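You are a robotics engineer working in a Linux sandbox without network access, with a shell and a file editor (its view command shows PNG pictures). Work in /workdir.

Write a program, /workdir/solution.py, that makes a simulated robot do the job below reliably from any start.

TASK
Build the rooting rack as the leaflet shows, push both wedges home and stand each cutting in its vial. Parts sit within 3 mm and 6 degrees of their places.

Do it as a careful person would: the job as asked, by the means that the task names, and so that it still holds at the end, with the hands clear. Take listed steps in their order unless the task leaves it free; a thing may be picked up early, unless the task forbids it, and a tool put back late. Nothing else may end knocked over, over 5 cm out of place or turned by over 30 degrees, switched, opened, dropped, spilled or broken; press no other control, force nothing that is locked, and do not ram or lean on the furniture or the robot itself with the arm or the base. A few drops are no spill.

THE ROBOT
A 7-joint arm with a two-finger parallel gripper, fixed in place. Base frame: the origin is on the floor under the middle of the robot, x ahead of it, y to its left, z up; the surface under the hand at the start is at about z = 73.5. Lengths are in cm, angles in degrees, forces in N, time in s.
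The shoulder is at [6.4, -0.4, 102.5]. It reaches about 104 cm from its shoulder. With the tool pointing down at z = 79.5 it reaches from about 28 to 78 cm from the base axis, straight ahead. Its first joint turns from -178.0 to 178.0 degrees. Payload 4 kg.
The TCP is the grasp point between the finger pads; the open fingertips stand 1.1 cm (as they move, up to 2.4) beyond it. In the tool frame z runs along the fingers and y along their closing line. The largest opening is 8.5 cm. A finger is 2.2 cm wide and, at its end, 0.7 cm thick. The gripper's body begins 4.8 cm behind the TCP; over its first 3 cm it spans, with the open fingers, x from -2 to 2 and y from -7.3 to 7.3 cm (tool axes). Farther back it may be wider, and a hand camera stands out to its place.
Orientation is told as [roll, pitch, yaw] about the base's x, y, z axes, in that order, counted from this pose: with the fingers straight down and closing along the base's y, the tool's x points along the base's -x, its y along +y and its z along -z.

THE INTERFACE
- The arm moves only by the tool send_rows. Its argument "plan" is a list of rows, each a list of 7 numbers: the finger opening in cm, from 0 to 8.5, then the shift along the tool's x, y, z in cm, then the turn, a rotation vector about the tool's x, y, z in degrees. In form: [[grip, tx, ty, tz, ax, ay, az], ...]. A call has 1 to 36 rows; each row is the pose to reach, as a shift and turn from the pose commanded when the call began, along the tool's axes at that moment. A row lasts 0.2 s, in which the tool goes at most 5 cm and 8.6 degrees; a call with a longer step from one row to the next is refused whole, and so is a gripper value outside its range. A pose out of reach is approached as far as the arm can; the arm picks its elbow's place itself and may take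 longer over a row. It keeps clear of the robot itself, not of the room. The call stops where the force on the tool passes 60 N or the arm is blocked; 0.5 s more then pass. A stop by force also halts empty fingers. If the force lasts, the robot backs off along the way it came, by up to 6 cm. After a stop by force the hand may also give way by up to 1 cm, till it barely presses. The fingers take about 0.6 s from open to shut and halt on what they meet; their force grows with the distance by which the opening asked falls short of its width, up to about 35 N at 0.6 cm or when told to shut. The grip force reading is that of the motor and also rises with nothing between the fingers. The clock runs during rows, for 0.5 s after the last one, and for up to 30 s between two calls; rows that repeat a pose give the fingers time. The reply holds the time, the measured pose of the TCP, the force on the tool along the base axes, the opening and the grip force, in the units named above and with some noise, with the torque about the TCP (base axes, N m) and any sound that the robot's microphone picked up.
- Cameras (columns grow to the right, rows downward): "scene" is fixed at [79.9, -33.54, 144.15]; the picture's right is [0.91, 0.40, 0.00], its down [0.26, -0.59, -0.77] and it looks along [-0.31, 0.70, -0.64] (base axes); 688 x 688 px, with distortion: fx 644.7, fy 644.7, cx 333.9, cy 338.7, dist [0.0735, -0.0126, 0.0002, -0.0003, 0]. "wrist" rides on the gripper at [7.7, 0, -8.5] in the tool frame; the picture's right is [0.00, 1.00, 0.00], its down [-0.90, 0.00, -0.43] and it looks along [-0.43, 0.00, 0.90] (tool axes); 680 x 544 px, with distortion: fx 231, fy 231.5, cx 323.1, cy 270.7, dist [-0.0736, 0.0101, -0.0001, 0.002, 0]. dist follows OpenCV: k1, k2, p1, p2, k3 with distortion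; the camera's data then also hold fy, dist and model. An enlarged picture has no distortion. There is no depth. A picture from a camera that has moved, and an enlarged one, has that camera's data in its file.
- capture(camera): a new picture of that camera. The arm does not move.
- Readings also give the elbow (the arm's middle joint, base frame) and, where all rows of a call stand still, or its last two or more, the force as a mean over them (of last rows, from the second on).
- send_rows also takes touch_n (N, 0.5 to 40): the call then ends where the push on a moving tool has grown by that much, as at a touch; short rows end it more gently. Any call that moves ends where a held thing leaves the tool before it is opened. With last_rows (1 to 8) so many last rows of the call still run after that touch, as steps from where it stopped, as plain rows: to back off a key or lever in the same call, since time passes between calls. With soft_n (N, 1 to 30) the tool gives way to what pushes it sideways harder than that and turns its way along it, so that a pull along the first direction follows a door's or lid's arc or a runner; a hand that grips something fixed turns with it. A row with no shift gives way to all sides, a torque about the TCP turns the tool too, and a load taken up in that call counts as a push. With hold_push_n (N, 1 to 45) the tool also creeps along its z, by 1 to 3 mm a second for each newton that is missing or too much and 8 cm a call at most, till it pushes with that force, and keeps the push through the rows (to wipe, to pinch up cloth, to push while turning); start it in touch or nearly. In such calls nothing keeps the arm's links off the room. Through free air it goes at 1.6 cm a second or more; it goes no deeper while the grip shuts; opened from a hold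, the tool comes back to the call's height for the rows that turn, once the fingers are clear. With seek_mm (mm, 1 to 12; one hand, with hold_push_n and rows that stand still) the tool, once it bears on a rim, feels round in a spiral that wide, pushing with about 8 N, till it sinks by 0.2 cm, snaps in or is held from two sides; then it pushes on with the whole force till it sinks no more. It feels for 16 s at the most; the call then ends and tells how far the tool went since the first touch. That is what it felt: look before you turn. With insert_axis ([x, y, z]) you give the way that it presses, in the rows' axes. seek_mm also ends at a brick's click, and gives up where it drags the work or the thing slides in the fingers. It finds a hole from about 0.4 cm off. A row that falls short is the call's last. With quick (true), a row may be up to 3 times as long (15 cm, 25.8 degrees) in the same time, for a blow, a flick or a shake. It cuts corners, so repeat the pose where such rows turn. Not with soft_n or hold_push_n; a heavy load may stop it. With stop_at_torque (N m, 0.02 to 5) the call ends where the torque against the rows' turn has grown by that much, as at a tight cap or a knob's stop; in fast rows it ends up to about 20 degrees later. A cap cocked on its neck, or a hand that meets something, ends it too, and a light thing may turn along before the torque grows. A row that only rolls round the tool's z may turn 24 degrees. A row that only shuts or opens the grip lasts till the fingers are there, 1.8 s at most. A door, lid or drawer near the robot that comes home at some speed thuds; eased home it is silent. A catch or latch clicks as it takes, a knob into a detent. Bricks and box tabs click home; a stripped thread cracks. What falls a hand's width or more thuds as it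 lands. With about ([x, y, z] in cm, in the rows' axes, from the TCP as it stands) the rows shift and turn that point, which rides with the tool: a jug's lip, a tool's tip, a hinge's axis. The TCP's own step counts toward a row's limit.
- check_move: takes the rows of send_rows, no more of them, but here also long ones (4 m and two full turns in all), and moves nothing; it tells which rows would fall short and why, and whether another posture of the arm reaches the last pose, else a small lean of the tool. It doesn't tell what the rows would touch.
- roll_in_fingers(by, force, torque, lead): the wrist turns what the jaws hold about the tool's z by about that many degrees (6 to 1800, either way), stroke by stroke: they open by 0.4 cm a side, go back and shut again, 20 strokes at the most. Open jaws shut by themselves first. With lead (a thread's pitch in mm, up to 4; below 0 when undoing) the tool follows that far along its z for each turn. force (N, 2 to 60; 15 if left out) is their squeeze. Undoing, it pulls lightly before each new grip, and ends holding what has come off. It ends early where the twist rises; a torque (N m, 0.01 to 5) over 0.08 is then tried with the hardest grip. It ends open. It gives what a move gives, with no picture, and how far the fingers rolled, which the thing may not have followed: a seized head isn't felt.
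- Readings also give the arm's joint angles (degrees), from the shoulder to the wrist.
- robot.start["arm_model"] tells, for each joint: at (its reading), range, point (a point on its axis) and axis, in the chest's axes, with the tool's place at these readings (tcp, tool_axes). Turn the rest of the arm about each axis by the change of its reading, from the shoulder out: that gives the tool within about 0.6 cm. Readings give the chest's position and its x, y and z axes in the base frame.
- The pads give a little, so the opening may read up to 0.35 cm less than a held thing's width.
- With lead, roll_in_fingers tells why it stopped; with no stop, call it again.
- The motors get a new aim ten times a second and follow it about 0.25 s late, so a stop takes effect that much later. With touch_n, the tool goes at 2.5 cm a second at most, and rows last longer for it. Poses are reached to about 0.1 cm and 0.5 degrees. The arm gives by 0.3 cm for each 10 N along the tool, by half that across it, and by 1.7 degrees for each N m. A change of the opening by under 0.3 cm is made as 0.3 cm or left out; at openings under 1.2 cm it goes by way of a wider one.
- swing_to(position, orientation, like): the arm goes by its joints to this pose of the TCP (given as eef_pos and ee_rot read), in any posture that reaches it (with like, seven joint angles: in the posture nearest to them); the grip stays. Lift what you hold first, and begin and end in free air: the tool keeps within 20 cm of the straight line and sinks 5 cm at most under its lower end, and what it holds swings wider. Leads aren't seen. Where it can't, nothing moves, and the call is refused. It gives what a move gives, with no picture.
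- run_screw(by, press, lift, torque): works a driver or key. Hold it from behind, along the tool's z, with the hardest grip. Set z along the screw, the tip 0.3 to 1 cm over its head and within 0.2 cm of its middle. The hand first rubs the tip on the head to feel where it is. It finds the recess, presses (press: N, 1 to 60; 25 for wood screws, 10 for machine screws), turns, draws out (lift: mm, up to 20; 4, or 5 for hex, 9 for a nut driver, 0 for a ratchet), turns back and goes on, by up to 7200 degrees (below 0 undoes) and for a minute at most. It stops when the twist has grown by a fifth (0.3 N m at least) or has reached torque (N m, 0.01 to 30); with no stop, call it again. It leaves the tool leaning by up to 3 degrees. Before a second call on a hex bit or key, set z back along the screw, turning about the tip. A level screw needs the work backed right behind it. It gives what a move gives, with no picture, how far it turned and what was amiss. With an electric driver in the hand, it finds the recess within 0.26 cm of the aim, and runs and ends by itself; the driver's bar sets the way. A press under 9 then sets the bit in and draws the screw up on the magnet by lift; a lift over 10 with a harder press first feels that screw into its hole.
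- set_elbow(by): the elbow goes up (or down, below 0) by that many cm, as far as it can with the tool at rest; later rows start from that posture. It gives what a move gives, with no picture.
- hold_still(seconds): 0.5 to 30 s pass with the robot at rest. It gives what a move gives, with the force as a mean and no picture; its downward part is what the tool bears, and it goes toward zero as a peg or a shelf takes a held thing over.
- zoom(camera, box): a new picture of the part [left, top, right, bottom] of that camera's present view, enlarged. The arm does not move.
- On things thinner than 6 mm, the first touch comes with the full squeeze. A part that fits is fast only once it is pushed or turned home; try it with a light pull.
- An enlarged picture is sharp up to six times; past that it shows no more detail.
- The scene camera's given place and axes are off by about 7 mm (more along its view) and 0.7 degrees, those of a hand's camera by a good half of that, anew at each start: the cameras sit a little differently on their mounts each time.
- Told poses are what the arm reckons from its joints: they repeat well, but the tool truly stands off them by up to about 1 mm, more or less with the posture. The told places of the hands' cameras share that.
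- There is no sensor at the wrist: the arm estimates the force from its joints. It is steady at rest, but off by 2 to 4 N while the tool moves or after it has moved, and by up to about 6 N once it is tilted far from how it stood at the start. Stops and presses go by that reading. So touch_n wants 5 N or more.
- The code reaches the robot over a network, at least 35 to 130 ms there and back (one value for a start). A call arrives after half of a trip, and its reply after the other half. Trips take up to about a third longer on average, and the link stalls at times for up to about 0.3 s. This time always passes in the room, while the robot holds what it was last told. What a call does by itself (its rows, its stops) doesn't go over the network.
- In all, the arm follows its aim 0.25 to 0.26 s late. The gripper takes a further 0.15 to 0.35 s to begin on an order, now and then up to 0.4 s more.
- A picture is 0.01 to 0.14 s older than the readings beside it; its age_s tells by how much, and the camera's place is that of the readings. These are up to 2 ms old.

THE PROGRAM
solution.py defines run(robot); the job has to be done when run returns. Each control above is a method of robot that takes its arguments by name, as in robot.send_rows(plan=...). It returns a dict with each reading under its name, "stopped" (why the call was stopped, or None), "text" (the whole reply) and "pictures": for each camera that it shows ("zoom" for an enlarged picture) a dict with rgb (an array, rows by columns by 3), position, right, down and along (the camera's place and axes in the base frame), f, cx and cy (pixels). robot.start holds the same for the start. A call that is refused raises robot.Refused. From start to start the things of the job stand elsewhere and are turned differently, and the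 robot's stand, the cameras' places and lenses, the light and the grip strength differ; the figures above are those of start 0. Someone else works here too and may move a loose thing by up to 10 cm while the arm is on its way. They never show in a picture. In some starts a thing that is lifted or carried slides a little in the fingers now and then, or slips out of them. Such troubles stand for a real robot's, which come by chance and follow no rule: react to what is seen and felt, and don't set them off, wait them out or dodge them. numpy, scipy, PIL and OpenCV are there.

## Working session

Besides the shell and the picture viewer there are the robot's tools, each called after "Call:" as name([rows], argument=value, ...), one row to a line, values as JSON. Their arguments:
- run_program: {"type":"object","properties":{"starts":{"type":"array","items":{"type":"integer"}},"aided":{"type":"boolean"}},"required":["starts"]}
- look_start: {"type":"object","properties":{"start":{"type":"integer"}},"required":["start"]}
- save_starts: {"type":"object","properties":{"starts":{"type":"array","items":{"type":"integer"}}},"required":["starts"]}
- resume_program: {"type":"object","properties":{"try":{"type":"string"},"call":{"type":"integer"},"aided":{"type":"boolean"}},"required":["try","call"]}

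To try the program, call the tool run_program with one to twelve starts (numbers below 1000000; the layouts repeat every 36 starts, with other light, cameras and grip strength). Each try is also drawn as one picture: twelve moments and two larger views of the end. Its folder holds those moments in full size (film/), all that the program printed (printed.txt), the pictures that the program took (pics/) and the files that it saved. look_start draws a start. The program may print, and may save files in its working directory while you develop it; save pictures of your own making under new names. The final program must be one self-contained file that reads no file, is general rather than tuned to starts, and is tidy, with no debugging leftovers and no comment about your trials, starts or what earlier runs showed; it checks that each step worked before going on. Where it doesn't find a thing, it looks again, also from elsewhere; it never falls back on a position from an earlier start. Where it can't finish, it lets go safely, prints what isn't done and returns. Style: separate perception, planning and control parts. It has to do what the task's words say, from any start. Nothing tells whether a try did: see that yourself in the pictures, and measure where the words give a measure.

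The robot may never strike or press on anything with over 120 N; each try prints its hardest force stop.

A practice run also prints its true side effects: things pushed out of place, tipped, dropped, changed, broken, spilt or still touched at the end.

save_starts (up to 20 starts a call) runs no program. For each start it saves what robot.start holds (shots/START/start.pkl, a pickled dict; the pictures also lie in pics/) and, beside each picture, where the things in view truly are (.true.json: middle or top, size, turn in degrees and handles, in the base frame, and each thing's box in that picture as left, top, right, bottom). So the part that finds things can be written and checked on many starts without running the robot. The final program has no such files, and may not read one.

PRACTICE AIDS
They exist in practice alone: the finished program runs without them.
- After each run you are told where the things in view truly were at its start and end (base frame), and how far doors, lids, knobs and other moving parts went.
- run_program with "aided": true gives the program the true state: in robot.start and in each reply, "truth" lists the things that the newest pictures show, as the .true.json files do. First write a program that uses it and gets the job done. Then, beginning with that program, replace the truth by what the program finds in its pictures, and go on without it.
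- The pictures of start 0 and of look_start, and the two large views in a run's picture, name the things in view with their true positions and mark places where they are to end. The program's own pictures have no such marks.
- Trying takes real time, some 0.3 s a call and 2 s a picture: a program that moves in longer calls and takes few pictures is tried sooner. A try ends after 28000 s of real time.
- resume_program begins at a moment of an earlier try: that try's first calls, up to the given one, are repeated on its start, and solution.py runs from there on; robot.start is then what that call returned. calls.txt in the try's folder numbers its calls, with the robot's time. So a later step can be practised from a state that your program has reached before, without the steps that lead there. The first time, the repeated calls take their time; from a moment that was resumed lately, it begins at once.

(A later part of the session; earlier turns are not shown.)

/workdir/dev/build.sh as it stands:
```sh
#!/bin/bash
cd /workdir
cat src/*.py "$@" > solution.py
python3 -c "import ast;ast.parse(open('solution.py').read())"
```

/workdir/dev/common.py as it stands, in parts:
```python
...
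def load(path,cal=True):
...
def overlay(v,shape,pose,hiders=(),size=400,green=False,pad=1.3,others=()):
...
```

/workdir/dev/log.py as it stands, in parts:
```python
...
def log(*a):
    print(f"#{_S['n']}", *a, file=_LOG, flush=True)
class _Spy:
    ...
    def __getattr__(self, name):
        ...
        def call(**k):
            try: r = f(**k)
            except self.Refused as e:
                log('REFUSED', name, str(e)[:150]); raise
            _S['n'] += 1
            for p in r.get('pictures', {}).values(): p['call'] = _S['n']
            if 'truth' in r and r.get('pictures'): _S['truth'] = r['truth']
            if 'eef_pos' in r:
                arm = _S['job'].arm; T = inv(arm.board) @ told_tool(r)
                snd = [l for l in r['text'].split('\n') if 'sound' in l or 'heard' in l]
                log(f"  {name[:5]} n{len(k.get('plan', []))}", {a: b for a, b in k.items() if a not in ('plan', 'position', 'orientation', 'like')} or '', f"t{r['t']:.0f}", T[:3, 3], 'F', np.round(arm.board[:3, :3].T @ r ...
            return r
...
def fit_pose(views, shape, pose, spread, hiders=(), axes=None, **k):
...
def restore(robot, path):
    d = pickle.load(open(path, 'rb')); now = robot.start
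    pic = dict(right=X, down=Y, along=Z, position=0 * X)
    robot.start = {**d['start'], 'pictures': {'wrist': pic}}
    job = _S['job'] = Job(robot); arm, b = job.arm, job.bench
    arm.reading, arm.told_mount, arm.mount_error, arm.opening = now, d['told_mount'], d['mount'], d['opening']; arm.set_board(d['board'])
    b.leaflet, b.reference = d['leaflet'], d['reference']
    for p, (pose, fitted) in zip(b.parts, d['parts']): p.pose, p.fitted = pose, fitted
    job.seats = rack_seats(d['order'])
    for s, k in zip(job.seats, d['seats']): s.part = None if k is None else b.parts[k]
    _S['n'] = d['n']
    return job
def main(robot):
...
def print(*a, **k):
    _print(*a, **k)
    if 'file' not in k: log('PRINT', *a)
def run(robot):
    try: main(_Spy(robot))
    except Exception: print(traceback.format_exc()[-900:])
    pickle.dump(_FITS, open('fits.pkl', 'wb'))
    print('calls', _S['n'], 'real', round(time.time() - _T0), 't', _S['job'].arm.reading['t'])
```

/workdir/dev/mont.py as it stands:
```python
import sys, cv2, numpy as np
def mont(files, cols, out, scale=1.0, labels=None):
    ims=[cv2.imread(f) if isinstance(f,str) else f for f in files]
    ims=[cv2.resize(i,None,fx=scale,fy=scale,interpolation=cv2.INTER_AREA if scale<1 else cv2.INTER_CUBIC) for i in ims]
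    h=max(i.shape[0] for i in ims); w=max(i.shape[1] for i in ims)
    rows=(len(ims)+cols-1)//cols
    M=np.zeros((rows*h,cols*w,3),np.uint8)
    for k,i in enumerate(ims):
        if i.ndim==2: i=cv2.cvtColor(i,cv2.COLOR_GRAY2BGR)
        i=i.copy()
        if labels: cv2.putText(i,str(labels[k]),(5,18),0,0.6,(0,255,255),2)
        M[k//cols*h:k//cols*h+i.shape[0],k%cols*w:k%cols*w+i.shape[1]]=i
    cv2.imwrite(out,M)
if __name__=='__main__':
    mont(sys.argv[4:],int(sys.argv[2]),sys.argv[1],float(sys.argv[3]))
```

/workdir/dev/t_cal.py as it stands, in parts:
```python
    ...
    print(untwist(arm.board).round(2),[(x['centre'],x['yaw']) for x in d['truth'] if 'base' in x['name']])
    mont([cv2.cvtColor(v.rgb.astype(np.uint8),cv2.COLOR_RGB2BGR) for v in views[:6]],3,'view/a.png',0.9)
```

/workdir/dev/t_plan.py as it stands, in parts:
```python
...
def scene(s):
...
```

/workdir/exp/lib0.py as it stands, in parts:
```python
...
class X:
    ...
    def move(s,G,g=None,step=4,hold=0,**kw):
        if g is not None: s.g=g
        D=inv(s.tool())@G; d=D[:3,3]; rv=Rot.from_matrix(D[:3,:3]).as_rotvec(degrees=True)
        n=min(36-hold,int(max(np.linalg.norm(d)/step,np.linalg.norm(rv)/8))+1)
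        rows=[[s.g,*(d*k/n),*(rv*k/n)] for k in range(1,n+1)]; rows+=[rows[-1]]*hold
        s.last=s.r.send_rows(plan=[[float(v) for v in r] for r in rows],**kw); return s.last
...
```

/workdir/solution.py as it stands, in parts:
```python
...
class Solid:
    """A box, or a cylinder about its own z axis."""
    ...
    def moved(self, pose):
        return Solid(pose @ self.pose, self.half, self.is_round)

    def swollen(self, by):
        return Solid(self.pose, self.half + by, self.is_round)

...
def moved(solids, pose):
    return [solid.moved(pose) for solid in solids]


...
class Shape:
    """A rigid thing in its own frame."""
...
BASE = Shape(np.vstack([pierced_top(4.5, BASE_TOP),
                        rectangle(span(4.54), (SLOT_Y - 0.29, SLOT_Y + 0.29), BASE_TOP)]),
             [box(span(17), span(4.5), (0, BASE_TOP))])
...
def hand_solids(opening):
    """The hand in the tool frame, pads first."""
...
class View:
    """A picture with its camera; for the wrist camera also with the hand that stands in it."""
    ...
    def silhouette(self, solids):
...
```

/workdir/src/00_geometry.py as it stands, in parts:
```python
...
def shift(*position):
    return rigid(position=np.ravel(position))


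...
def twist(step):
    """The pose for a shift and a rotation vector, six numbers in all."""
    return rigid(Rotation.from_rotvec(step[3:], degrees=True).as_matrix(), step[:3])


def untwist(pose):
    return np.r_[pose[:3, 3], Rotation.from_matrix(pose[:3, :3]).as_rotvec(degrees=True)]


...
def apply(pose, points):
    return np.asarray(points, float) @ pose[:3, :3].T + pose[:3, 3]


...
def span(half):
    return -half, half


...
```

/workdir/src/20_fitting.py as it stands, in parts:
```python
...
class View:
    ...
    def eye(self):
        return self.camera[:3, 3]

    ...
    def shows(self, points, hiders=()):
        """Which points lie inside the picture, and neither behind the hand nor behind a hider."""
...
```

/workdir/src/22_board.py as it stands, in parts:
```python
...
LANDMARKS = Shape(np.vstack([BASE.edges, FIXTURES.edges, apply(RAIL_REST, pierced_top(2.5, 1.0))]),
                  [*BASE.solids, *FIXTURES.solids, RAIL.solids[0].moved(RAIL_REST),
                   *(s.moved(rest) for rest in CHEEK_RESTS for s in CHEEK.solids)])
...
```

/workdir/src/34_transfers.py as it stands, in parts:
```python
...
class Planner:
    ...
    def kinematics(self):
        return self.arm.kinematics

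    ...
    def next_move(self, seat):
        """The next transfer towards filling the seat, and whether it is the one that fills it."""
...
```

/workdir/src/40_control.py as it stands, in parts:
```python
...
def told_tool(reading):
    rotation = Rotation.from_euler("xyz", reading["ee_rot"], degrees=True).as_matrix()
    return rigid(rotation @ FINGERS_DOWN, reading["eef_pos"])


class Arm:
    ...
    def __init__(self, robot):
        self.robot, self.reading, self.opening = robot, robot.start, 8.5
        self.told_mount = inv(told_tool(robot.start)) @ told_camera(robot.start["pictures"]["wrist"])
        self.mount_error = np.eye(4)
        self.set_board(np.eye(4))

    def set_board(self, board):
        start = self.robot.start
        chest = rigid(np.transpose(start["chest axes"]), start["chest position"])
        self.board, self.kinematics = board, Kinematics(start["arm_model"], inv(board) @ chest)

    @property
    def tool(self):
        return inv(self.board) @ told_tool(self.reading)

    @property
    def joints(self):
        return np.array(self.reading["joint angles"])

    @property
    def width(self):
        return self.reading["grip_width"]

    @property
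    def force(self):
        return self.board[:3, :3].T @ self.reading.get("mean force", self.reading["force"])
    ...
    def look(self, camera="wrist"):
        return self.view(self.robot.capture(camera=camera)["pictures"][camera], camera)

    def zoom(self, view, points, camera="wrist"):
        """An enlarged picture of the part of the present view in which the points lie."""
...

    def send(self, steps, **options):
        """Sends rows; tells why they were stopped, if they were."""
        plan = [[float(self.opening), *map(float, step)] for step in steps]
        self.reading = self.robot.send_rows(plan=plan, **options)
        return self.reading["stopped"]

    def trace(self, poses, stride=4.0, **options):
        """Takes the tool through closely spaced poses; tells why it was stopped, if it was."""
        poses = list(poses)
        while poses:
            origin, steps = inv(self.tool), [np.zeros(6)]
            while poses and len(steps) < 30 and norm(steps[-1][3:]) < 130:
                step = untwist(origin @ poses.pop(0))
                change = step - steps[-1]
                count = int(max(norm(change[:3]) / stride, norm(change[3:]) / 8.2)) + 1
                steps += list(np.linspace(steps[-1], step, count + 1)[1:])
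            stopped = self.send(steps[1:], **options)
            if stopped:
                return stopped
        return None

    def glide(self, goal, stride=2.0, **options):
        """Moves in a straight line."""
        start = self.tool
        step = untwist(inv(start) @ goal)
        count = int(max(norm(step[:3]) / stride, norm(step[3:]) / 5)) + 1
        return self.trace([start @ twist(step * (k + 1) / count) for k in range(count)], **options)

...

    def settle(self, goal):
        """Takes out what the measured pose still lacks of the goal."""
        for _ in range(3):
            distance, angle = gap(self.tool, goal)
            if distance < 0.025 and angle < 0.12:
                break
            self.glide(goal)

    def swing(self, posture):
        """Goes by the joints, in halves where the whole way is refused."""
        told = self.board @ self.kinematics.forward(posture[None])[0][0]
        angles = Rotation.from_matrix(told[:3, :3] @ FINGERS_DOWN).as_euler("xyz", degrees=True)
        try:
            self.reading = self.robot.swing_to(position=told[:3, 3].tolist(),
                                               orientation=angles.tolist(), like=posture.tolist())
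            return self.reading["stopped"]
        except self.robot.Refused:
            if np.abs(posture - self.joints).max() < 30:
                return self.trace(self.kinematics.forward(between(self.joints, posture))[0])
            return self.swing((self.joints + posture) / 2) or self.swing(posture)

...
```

```bash
cd /workdir; python3 - <<'E'
p='src/40_control.py'; s=open(p).read()
s=s.replace("""        self.mount_error = np.eye(4)
        self.set_board""","""        self.mount_error = np.eye(4)
        self.told_aim, self.readings = told_tool(robot.start), 1
        self.set_board""")
s=s.replace('''    @property
    def joints(self):''','''    @property
    def aim(self):
        """The pose last commanded, from which the next rows count."""
        return inv(self.board) @ self.told_aim

    @property
    def joints(self):''')
old=s[s.index("    def send(self"):s.index("    def trace(self")]
new='''    def note(self, reading, expected):
        """Takes in a reading. Poses scatter about the commanded one, so that is averaged."""
        self.reading, measured = reading, told_tool(reading)
        lag = untwist(inv(expected) @ measured)
        self.readings = 1 if norm(lag[:3]) > 0.2 or norm(lag[3:]) > 1 else min(self.readings + 1, 6)
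        self.told_aim = expected @ twist(lag / self.readings)
        return reading["stopped"]

    def send(self, steps, **options):
        """Sends rows; tells why they were stopped, if they were."""
        plan = [[float(self.opening), *map(float, step)] for step in steps]
        return self.note(self.robot.send_rows(plan=plan, **options), self.told_aim @ twist(steps[-1]))

'''
s=s.replace(old,new)
s=s.replace("origin, steps = inv(self.tool), [np.zeros(6)]","origin, steps = inv(self.aim), [np.zeros(6)]")
s=s.replace("        start = self.tool\n","        start = self.aim\n")
old=s[s.index("    def settle(self"):s.index("    def swing(self")]
s=s.replace(old,"")
s=s.replace("""            self.reading = self.robot.swing_to(position=told[:3, 3].tolist(),
                                               orientation=angles.tolist(), like=posture.tolist())
            return self.reading["stopped"]
""","""            return self.note(self.robot.swing_to(position=told[:3, 3].tolist(), like=posture.tolist(),
                                                 orientation=angles.tolist()), told)
""")
open(p,'w').write(s)
p='dev/log.py'; s=open(p).read()
s=s.replace("    _S['n'] = d['n']\n","    _S['n'] = d['n']; arm.told_aim = told_tool(now)\n")
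open(p,'w').write(s)
E
cat > exp/e7.py <<'E'
def main(robot):
    job=restore(robot,'/workdir/runs/011_start19/state56.pkl'); arm=job.arm; arm.opening=0.2; hand=job.hand
    seat=job.seats[1]; move,_=job.planner.next_move(seat); hand.part=move.part; hand.held=inv(move.grasp)
    for k in range(3): arm.glide(shift(0,0,0.2*(-1)**k)@arm.aim)
    for k in range(3):
        tool=hand.aim(move,seat); print('aim',tool[:3,3])
    for dx,dy in [(d,0) for d in (-.15,-.1,-.05,0,.05,.1,.15,.2)]+[(0.05,d) for d in (-.2,-.1,.1,.2)]:
        G=shift(dx,dy,0)@tool
        arm.glide(shift(0,0,1.4)@G); s=arm.glide(shift(0,0,0.1)@G,0.25,touch_n=8)
        print(dx,dy,bool(s),(arm.tool-tool)[:3,3],arm.force)
        arm.glide(shift(0,0,1.6-(arm.tool-tool)[2,3])@arm.aim)
    for dx,dy in ((-0.15,0),(0.25,0.15)):
        G=shift(dx,dy,0)@tool
        arm.glide(shift(0,0,1.15)@G); t=arm.reading['t']; s=arm.send([np.zeros(6)]*3,hold_push_n=10,seek_mm=4,insert_axis=list(-arm.aim[2,:3]))
        print(dx,dy,s,(arm.tool-tool)[:3,3],arm.force,arm.reading['t']-t,arm.reading['text'].split('\n')[-1])
        arm.send([np.zeros(6)]); print((arm.tool-tool)[:3,3],arm.force)
        arm.glide(shift(0,0,1.8-(arm.tool-tool)[2,3])@arm.aim); print((arm.tool-tool)[:3,3],arm.force)
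    print(hand.aim(move,seat)[:3,3])
E
dev/build.sh dev/log.py exp/e7.py
```

```text
(no output)
```

Call:
resume_program(try="011_start19", call=95)

```text
start 19: the program ran to its end; ended at 218 s after 55 calls; force stops 0; side effects: rack cheek1 is still touched; picture: runs/013_start19/film.png
truly, at the start (base frame, cm): side cheek middle [60.6, -37.9, 79.6], turned -135.0 degrees; locking wedge middle [61.2, -33.8, 75.4], turned -68.0 degrees; side cheek middle [28.7, -69.8, 79.6], turned -135.0 degrees; locking wedge middle [32.9, -48.2, 75.4], turned 32.0 degrees; top rail middle [31.2, -40.4, 76.1], turned -135.0 degrees; rooting vial middle [47.3, -18.3, 79.9], turned 71.0 degrees; tradescantia cutting middle [21.0, -79.4, 75.8], turned 166.0 degrees; rooting vial middle [49.1, -28.6, 79.9], turned -73.0 degrees; pothos cutting middle [43.2, -41.6, 75.8], turned 139.0 degrees; rooting vial middle [66.0, -16.3, 79.9], turned 20.0 degrees; coleus cutting middle [11.3, -67.8, 75.8], turned -43.0 degrees; rooting vial middle [55.9, -52.2, 79.9], turned 132.0 degrees; philodendron cutting middle [5.7, -63.7, 75.8], turned 155.0 degrees; slate sign middle [69.0, -30.9, 76.8], turned -135.0 degrees; work board middle [38.5, -47.7, 76.6], turned -135.0 degrees; rooting rack base middle [43.6, -52.8, 75.4], turned -135.0 degrees
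truly, at the end (base frame, cm): side cheek middle [53.3, -43.9, 80.2], turned -136.0 degrees; locking wedge middle [61.2, -33.8, 75.4], turned -68.0 degrees; side cheek middle [33.5, -63.4, 82.2], turned -136.0 degrees; locking wedge middle [32.9, -48.2, 75.4], turned 32.0 degrees; top rail middle [31.2, -40.4, 76.1], turned -135.0 degrees; rooting vial middle [47.3, -18.3, 79.9], turned 71.0 degrees; tradescantia cutting middle [21.0, -79.4, 75.8], turned 166.0 degrees; rooting vial middle [49.1, -28.7, 79.9], turned -73.0 degrees; pothos cutting middle [43.2, -41.6, 75.8], turned 139.0 degrees; rooting vial middle [66.0, -16.3, 79.9], turned 20.0 degrees; coleus cutting middle [11.3, -67.8, 75.8], turned -49.0 degrees; rooting vial middle [55.8, -52.2, 79.9], turned 132.0 degrees; philodendron cutting middle [5.7, -63.7, 75.8], turned 155.0 degrees; slate sign middle [69.0, -30.9, 76.8], turned -135.0 degrees; rooting rack base middle [43.4, -53.5, 75.4], turned -136.0 degrees; work board middle [38.5, -47.7, 76.6], turned -135.0 degrees
aim [13.75 -0.17  9.95]
aim [13.74 -0.12  9.99]
aim [13.74 -0.12 10.01]
-0.15 0 False [-0.1  -0.    0.61] [ 1.56 -1.7   6.1 ]
-0.1 0 False [-0.02 -0.07  0.05] [1.13 0.42 1.4 ]
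-0.05 0 False [-0.04 -0.07  0.12] [-0.14 -0.28  0.6 ]
0 0 True [ 0.03 -0.02  0.53] [0.78 2.05 1.4 ]
0.05 0 True [-0.03 -0.02  0.52] [-0.    1.41  1.8 ]
0.1 0 False [0.13 0.04 0.62] [-0.35 -2.19  7.9 ]
0.15 0 True [ 0.13 -0.01  0.66] [-0.78  1.48  0.8 ]
0.2 0 True [0.25 0.06 0.71] [0.92 0.07 0.4 ]
0.05 -0.2 False [ 0.07 -0.21  0.1 ] [1.41 0.99 0.8 ]
0.05 -0.1 True [ 0.08 -0.17  0.62] [-0.64  0.21 -0.3 ]
0.05 0.1 True [0.03 0.16 0.73] [1.41 0.42 1.  ]
0.05 0.2 True [-0.    0.22  0.7 ] [0.42 0.85 1.9 ]
-0.15 0 None [ 0.27 -0.07  0.4 ] [0.05 1.07 7.74] 17.30000000000001 chest axes: [[1.0, 0.0, 0.0], [0.0, 1.0, -0.0002], [0.0, 0.0002, 1.0]]
[ 0.27 -0.09  0.4 ] [-4.31  4.12  6.39]
[ 0.56 -0.42  1.24] [ 1.41  3.96 -1.5 ]
0.25 0.15 None [0.69 0.34 0.15] [-0.    0.16  8.26] 17.600000000000023 chest axes: [[1.0, 0.0, 0.0001], [0.0, 1.0, -0.0002], [-0.0001, 0.0002, 1.0]]
[0.7  0.34 0.15] [-2.59 -0.44  7.83]
[0.8  0.15 1.13] [ 0.35  2.19 -0.1 ]
[14.35  0.17  9.6 ]
calls 111 real 133 t 217.9
```

```bash
cd /workdir; dev/build.sh; cat >> dev/common.py <<'E'
import solution as SOL, os
def load_fits(run):
    F=pickle.load(open(f'runs/{run}/fits.pkl','rb')); cache={}
    names={}
    for f in sorted(os.listdir(f'runs/{run}/pics')):
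        if f.endswith('.png'): names.setdefault(int(f.split('_')[0]),[]).append(f)
    def view(d,off=0):
        v=View.__new__(View); v.__dict__.update(d); c=d['call']-off
        fn=[n for n in names[c] if c or ('wrist' in n)==v.on_wrist][0]
        v.rgb=np.float32(cv2.imread(f'runs/{run}/pics/{fn}')[...,::-1])
        hand=moved(hand_solids(v.opening)[:-4],v.tool) if v.tool is not None else []
        v.behind_hand=v.silhouette([s.swollen(0.1) for s in hand]); return v
    for f in F:
        f['get']=lambda off=0,f=f:[view(d,off) for d in f['views']]; f['calls']=[d['call'] for d in f['views']]
        f['name']=f['shape'] if isinstance(f['shape'],str) else 'rack'
        f['shape']=getattr(SOL,f['shape']) if isinstance(f['shape'],str) else Shape(f['shape'],BASE.solids)
        f['hiders']=[Solid(*h) for h in f['hiders']]
    return F
E
cat > dev/show.py <<'E'
from common import *
run=sys.argv[1]; F=load_fits(run); ims=[]; size=int(os.environ.get('SZ',700)); off=int(os.environ.get('OFF',0))
for a in sys.argv[2:]:
    c,_,who=a.partition(':'); c=int(c)
    fs=[f for f in F if c in f['calls'] and who in f['who']]
    f=fs[0]; v=f['get'](off)[f['calls'].index(c)]
    o=overlay(v,f['shape'],f['out'],f['hiders'],size,pad=float(os.environ.get('PAD',1.15)),others=[(g['shape'],g['out']) for g in fs[1:]])
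    cv2.putText(o,f"{c} {f['who']} {f['s']:.2f}",(4,14),0,0.5,(255,255,255)); ims.append(o)
n=int(os.environ.get('COLS',2))
while len(ims)%n: ims.append(0*ims[0])
cv2.imwrite('view/a.png',np.vstack([np.hstack(ims[i:i+n]) for i in range(0,len(ims),n)]))
E
SZ=900 PAD=0.8 dev/py dev/show.py 011_start19 40 76
```

```text
Traceback (most recent call last):
  File "/workdir/dev/show.py", line 6, in <module>
    f=fs[0]; v=f['get'](off)[f['calls'].index(c)]
               ~~~~~~~~^^^^^
  File "/workdir/dev/common.py", line 48, in <lambda>
    f['get']=lambda off=0,f=f:[view(d,off) for d in f['views']]; f['calls']=[d['call'] for d in f['views']]
                               ~~~~^^^^^^^
  File "/workdir/dev/common.py", line 43, in view
    fn=[n for n in names[c] if c or ('wrist' in n)==v.on_wrist][0]
                   ~~~~~^^^
KeyError: 39
```

View /workdir/view/a.png

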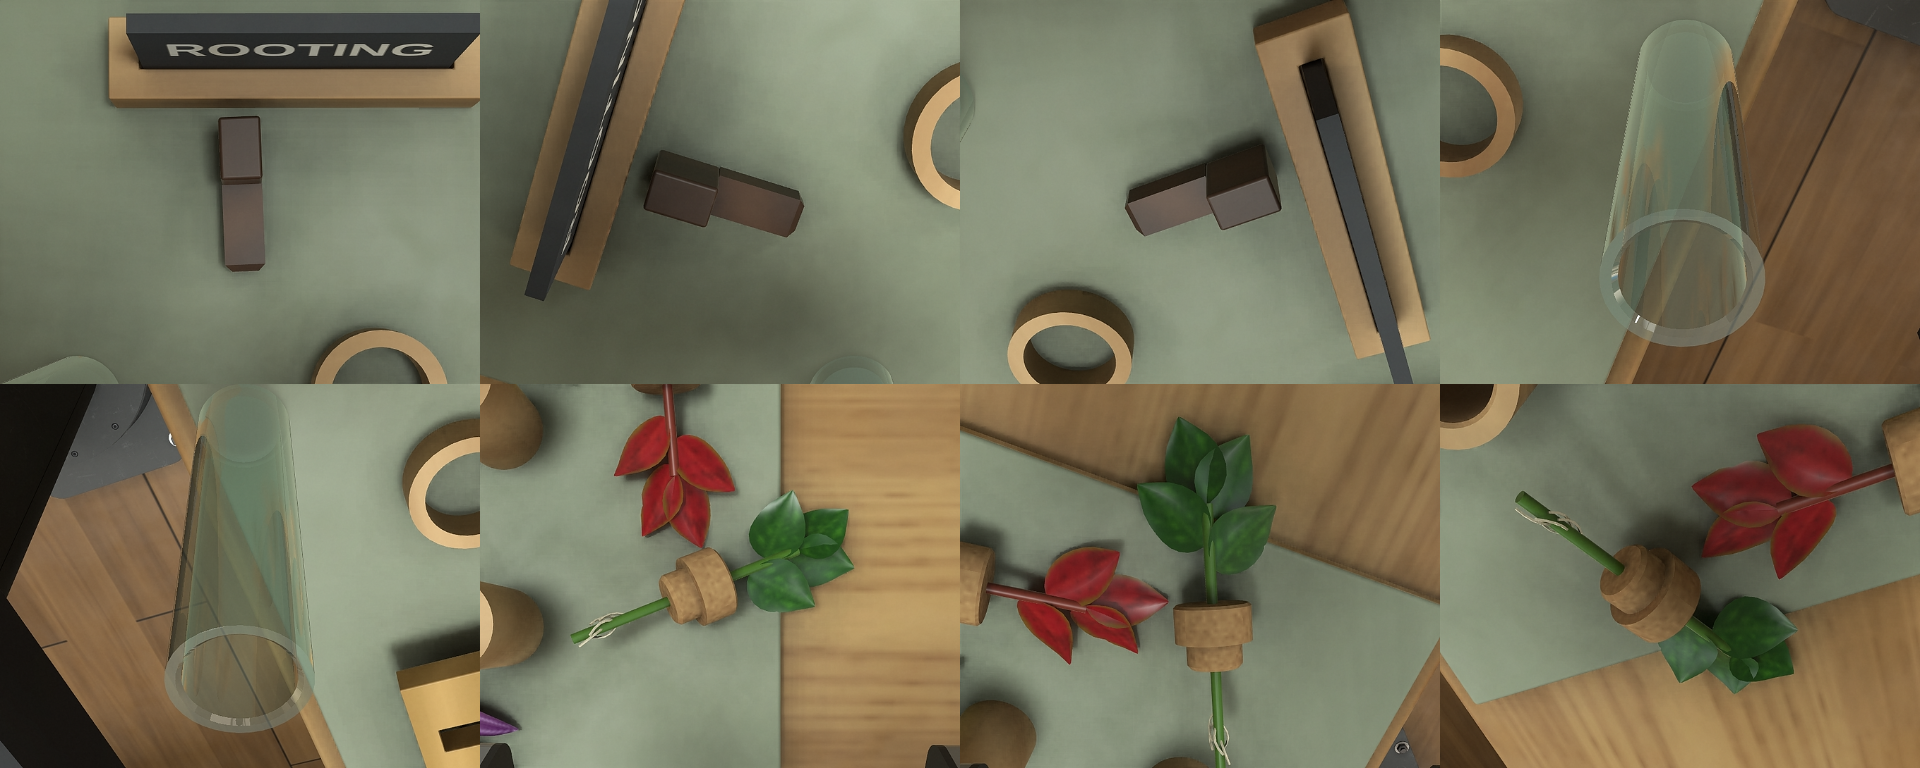

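```bash
cd /workdir; ls runs/011_start19/pics/*.png | xargs -n1 basename | tr '\n' ' '; echo; grep -n "capture\|zoom" runs/011_start19/calls.txt | cut -d: -f2 | cut -d' ' -f1 | tr '\n' ' '; echo; ls runs/013_start19/pics/*.png | xargs -n1 basename | tr '\n' ' '
```

```text
000_scene.png 000_wrist.png 003_wrist.png 006_wrist.png 010_wrist.png 013_wrist.png 015_wrist.png 018_wrist.png 021_wrist.png 023_wrist.png 026_wrist.png 028_wrist.png 033_wrist.png 034_zoom.png 036_wrist.png 037_zoom.png 050_wrist.png 051_zoom.png 058_wrist.png 059_zoom.png 067_wrist.png 068_zoom.png 075_wrist.png 076_zoom.png 078_wrist.png 079_zoom.png 091_wrist.png 092_zoom.png 099_wrist.png 100_zoom.png 107_wrist.png 108_zoom.png 
3 5 8 10 12 14 16 18 20 22 25 26 28 29 39 40 46 47 54 55 61 62 64 65 75 76 82 83 89 90 
119_wrist.png 120_zoom.png 121_wrist.png 122_zoom.png 123_wrist.png 124_zoom.png 176_wrist.png 177_zoom.png 
```

```bash
cd /workdir; python3 - <<'E'
p='dev/log.py'; s=open(p).read()
s=s.replace("for p in r.get('pictures', {}).values(): p['call'] = _S['n']","for p in r.get('pictures', {}).values(): p['call'] = _S['n']; _S.setdefault('pics', []).append(_S['n'])")
s=s.replace("    pickle.dump(_FITS, open('fits.pkl', 'wb'))\n","    pickle.dump(_FITS, open('fits.pkl', 'wb')); pickle.dump(_S.get('pics', []), open('piccalls.pkl', 'wb'))\n")
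open(p,'w').write(s)
p='dev/common.py'; s=open(p).read()
old=s[s.index("    names={}\n"):s.index("    def view(d,off=0)")]
new='''    files=sorted((f for f in os.listdir(f'runs/{run}/pics') if f.endswith('.png') and not f.startswith('000')),key=lambda f:int(f.split('_')[0]))
    names={c:[f] for c,f in zip(pickle.load(open(f'runs/{run}/piccalls.pkl','rb')),files)}; names[0]=['000_scene.png','000_wrist.png']
'''
s=s.replace(old,new); open(p,'w').write(s)
import pickle
pickle.dump([int(l.split()[0]) for l in open('runs/011_start19/calls.txt') if 'capture' in l or 'zoom' in l],open('runs/011_start19/piccalls.pkl','wb'))
E
SZ=900 PAD=0.8 dev/py dev/show.py 011_start19 40 76
```

```text
(no output)
```

View /workdir/view/a.png

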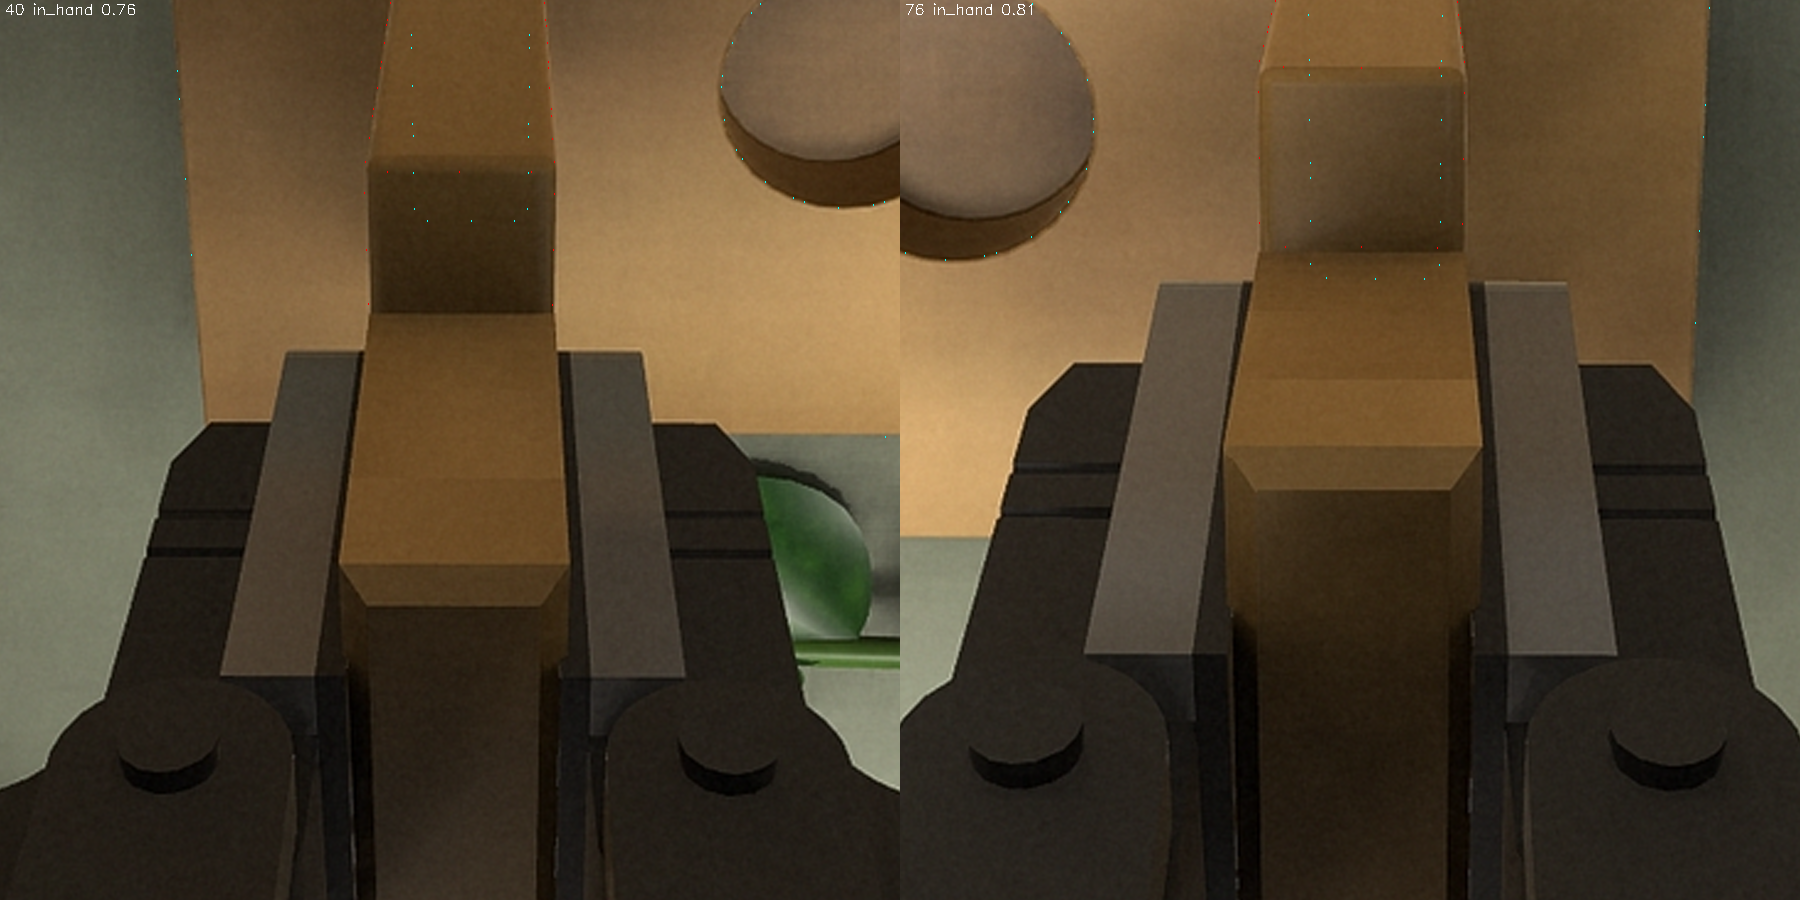

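```bash
cd /workdir; cat > exp/e7.py <<'E'
def main(robot):
    job=restore(robot,'/workdir/runs/011_start19/state56.pkl'); arm=job.arm; arm.opening=0.2; hand=job.hand
    wide=arm.look('scene'); print(wide.eye, wide.camera[:3,2])
    views=[wide]+[arm.zoom(wide,apply(shift(x,-5,0),span(np.array([12,12,0]))),'scene') for x in (-22,0,24)]
    p,s=fit_pose(views,LANDMARKS,np.eye(4),(0.8,0.8,0.8,0.6,0.6,0.6),rounds=4); print(untwist(p),s)
    z=arm.zoom(wide,apply(shift(13.8,0,6),span(np.array([2,3,6]))),'scene')
    z2=arm.zoom(wide,apply(shift(13.8,0,3),span(np.array([1,1,1]))),'scene')
    print(z.size,z.focal,z2.focal)
E
dev/build.sh dev/log.py exp/e7.py; cat > dev/t_sc.py <<'E'
from t_plan import *
for s in range(26):
    arm,b=scene(s); v=arm.view(arm.robot.start['pictures']['scene'],'scene'); print(s,v.eye,round(v.focal[0]),'robot',arm.kinematics.shoulder[:2], v.shows(np.array([[-17,0,2],[17,0,2],[0,0,20.]])))
E
dev/py dev/t_sc.py
```

```text
0 [ 73.71 -35.34  69.75] 645 robot [ -1.71 -63.88] [ True  True  True]
1 [-53.87 -54.67  71.68] 657 robot [-16.25 -47.67] [ True  True  True]
2 [-38.06 -49.07  87.2 ] 751 robot [ -2.14 -58.42] [ True  True  True]
3 [-93.36 -54.41  90.02] 928 robot [-11.81 -59.17] [ True  True  True]
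4 [112.88 -55.26 139.94] 928 robot [-11.  -47.4] [ True  True  True]
5 [-93.14 -60.57  96.77] 920 robot [  2.91 -64.47] [ True  True  True]
6 [-73.22 -35.84  65.35] 830 robot [ -2.81 -48.89] [ True  True  True]
7 [-51.45 -52.57  87.36] 634 robot [ -1.85 -59.28] [ True  True  True]
8 [ 83.88 -84.13  79.83] 928 robot [ -1.72 -58.87] [ True  True  True]
9 [ 55.23 -55.95  77.56] 635 robot [ -0.99 -52.14] [ True  True  True]
10 [ 69.76 -41.05  64.31] 731 robot [ -6.84 -54.19] [ True  True  True]
11 [ 61.55 -35.98  86.08] 680 robot [ -6.79 -59.28] [ True  True  True]
12 [ 38.85 -52.2   91.82] 637 robot [  3.24 -63.71] [ True  True  True]
13 [-51.   -38.03  88.92] 711 robot [ -6.14 -52.61] [ True  True  True]
14 [-58.19 -67.28  64.36] 854 robot [ -1.86 -54.19] [ True  True  True]
15 [-57.13 -51.68  69.02] 722 robot [  3.3  -53.97] [ True  True  True]
16 [-70.3  -35.72  70.89] 731 robot [ -6.92 -54.28] [ True  True  True]
17 [ 87.72 -71.4   95.8 ] 928 robot [ -7.01 -54.36] [ True  True  True]
18 [ 78.9  -25.81  61.15] 638 robot [ -6.73 -53.92] [ True  True  True]
19 [ 61.88 -43.81  79.14] 638 robot [-10.23 -63.69] [ True  True  True]
20 [-63.46 -53.35  78.44] 661 robot [ -6.97 -64.35] [ True  True  True]
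21 [-58.87 -37.3   74.87] 638 robot [  3.3  -53.91] [ True  True  True]
22 [-111.57  -55.97  132.33] 928 robot [  3.29 -63.79] [ True  True  True]
23 [-52.18 -48.59  85.96] 619 robot [  7.88 -54.42] [ True  True  True]
24 [ 47.03 -51.2   88.89] 677 robot [ -6.8  -53.64] [ True  True  True]
25 [ 79.19 -90.83 143.06] 928 robot [-10.22 -58.94] [ True  True  True]
```

Call:
resume_program(try="011_start19", call=95)

```text
start 19: the program ran to its end; ended at 134 s after 6 calls; force stops 0; side effects: rack cheek1 is still touched; picture: runs/014_start19/film.png
truly, at the start (base frame, cm): side cheek middle [60.6, -37.9, 79.6], turned -135.0 degrees; locking wedge middle [61.2, -33.8, 75.4], turned -68.0 degrees; side cheek middle [28.7, -69.8, 79.6], turned -135.0 degrees; locking wedge middle [32.9, -48.2, 75.4], turned 32.0 degrees; top rail middle [31.2, -40.4, 76.1], turned -135.0 degrees; rooting vial middle [47.3, -18.3, 79.9], turned 71.0 degrees; tradescantia cutting middle [21.0, -79.4, 75.8], turned 166.0 degrees; rooting vial middle [49.1, -28.6, 79.9], turned -73.0 degrees; pothos cutting middle [43.2, -41.6, 75.8], turned 139.0 degrees; rooting vial middle [66.0, -16.3, 79.9], turned 20.0 degrees; coleus cutting middle [11.3, -67.8, 75.8], turned -43.0 degrees; rooting vial middle [55.9, -52.2, 79.9], turned 132.0 degrees; philodendron cutting middle [5.7, -63.7, 75.8], turned 155.0 degrees; slate sign middle [69.0, -30.9, 76.8], turned -135.0 degrees; work board middle [38.5, -47.7, 76.6], turned -135.0 degrees; rooting rack base middle [43.6, -52.8, 75.4], turned -135.0 degrees
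truly, at the end (base frame, cm): side cheek middle [53.5, -43.2, 80.2], turned -135.0 degrees; locking wedge middle [61.2, -33.8, 75.4], turned -68.0 degrees; side cheek middle [33.9, -62.6, 82.7], turned -135.0 degrees; locking wedge middle [32.9, -48.2, 75.4], turned 32.0 degrees; top rail middle [31.2, -40.4, 76.1], turned -135.0 degrees; rooting vial middle [47.3, -18.3, 79.9], turned 71.0 degrees; tradescantia cutting middle [21.0, -79.4, 75.8], turned 166.0 degrees; rooting vial middle [49.1, -28.7, 79.9], turned -73.0 degrees; pothos cutting middle [43.2, -41.6, 75.8], turned 139.0 degrees; rooting vial middle [66.0, -16.3, 79.9], turned 20.0 degrees; coleus cutting middle [11.3, -67.8, 75.8], turned -49.0 degrees; rooting vial middle [55.8, -52.2, 79.9], turned 132.0 degrees; philodendron cutting middle [5.7, -63.7, 75.8], turned 155.0 degrees; slate sign middle [69.0, -30.9, 76.8], turned -135.0 degrees; rooting rack base middle [43.6, -52.9, 75.4], turned -135.0 degrees; work board middle [38.5, -47.7, 76.6], turned -135.0 degrees
[ 61.8  -43.92  79.21] [-0.61  0.35 -0.71]
[ 0.17  0.66 -1.08  0.37 -0.63 -0.04] 0.8460045468194745
[688 688] [3187. 3187.] [3190.8 3190.8]
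calls 62 real 6 t 133.9
```

```bash
cd /workdir; ls runs/014_start19/pics; python3 - <<'E'
import cv2,numpy as np,glob
fs=sorted(glob.glob('runs/014_start19/pics/*zoom.png'))
a=cv2.imread(fs[-2]); b=cv2.imread(fs[-1])[230:460,230:460]
cv2.imwrite('view/a.png',np.hstack([a,cv2.resize(b,(688,688),interpolation=cv2.INTER_CUBIC)]))
E
```

```text
116_scene.json
116_scene.png
117_zoom.json
117_zoom.png
118_zoom.json
118_zoom.png
119_zoom.json
119_zoom.png
120_zoom.json
120_zoom.png
121_zoom.json
121_zoom.png
```

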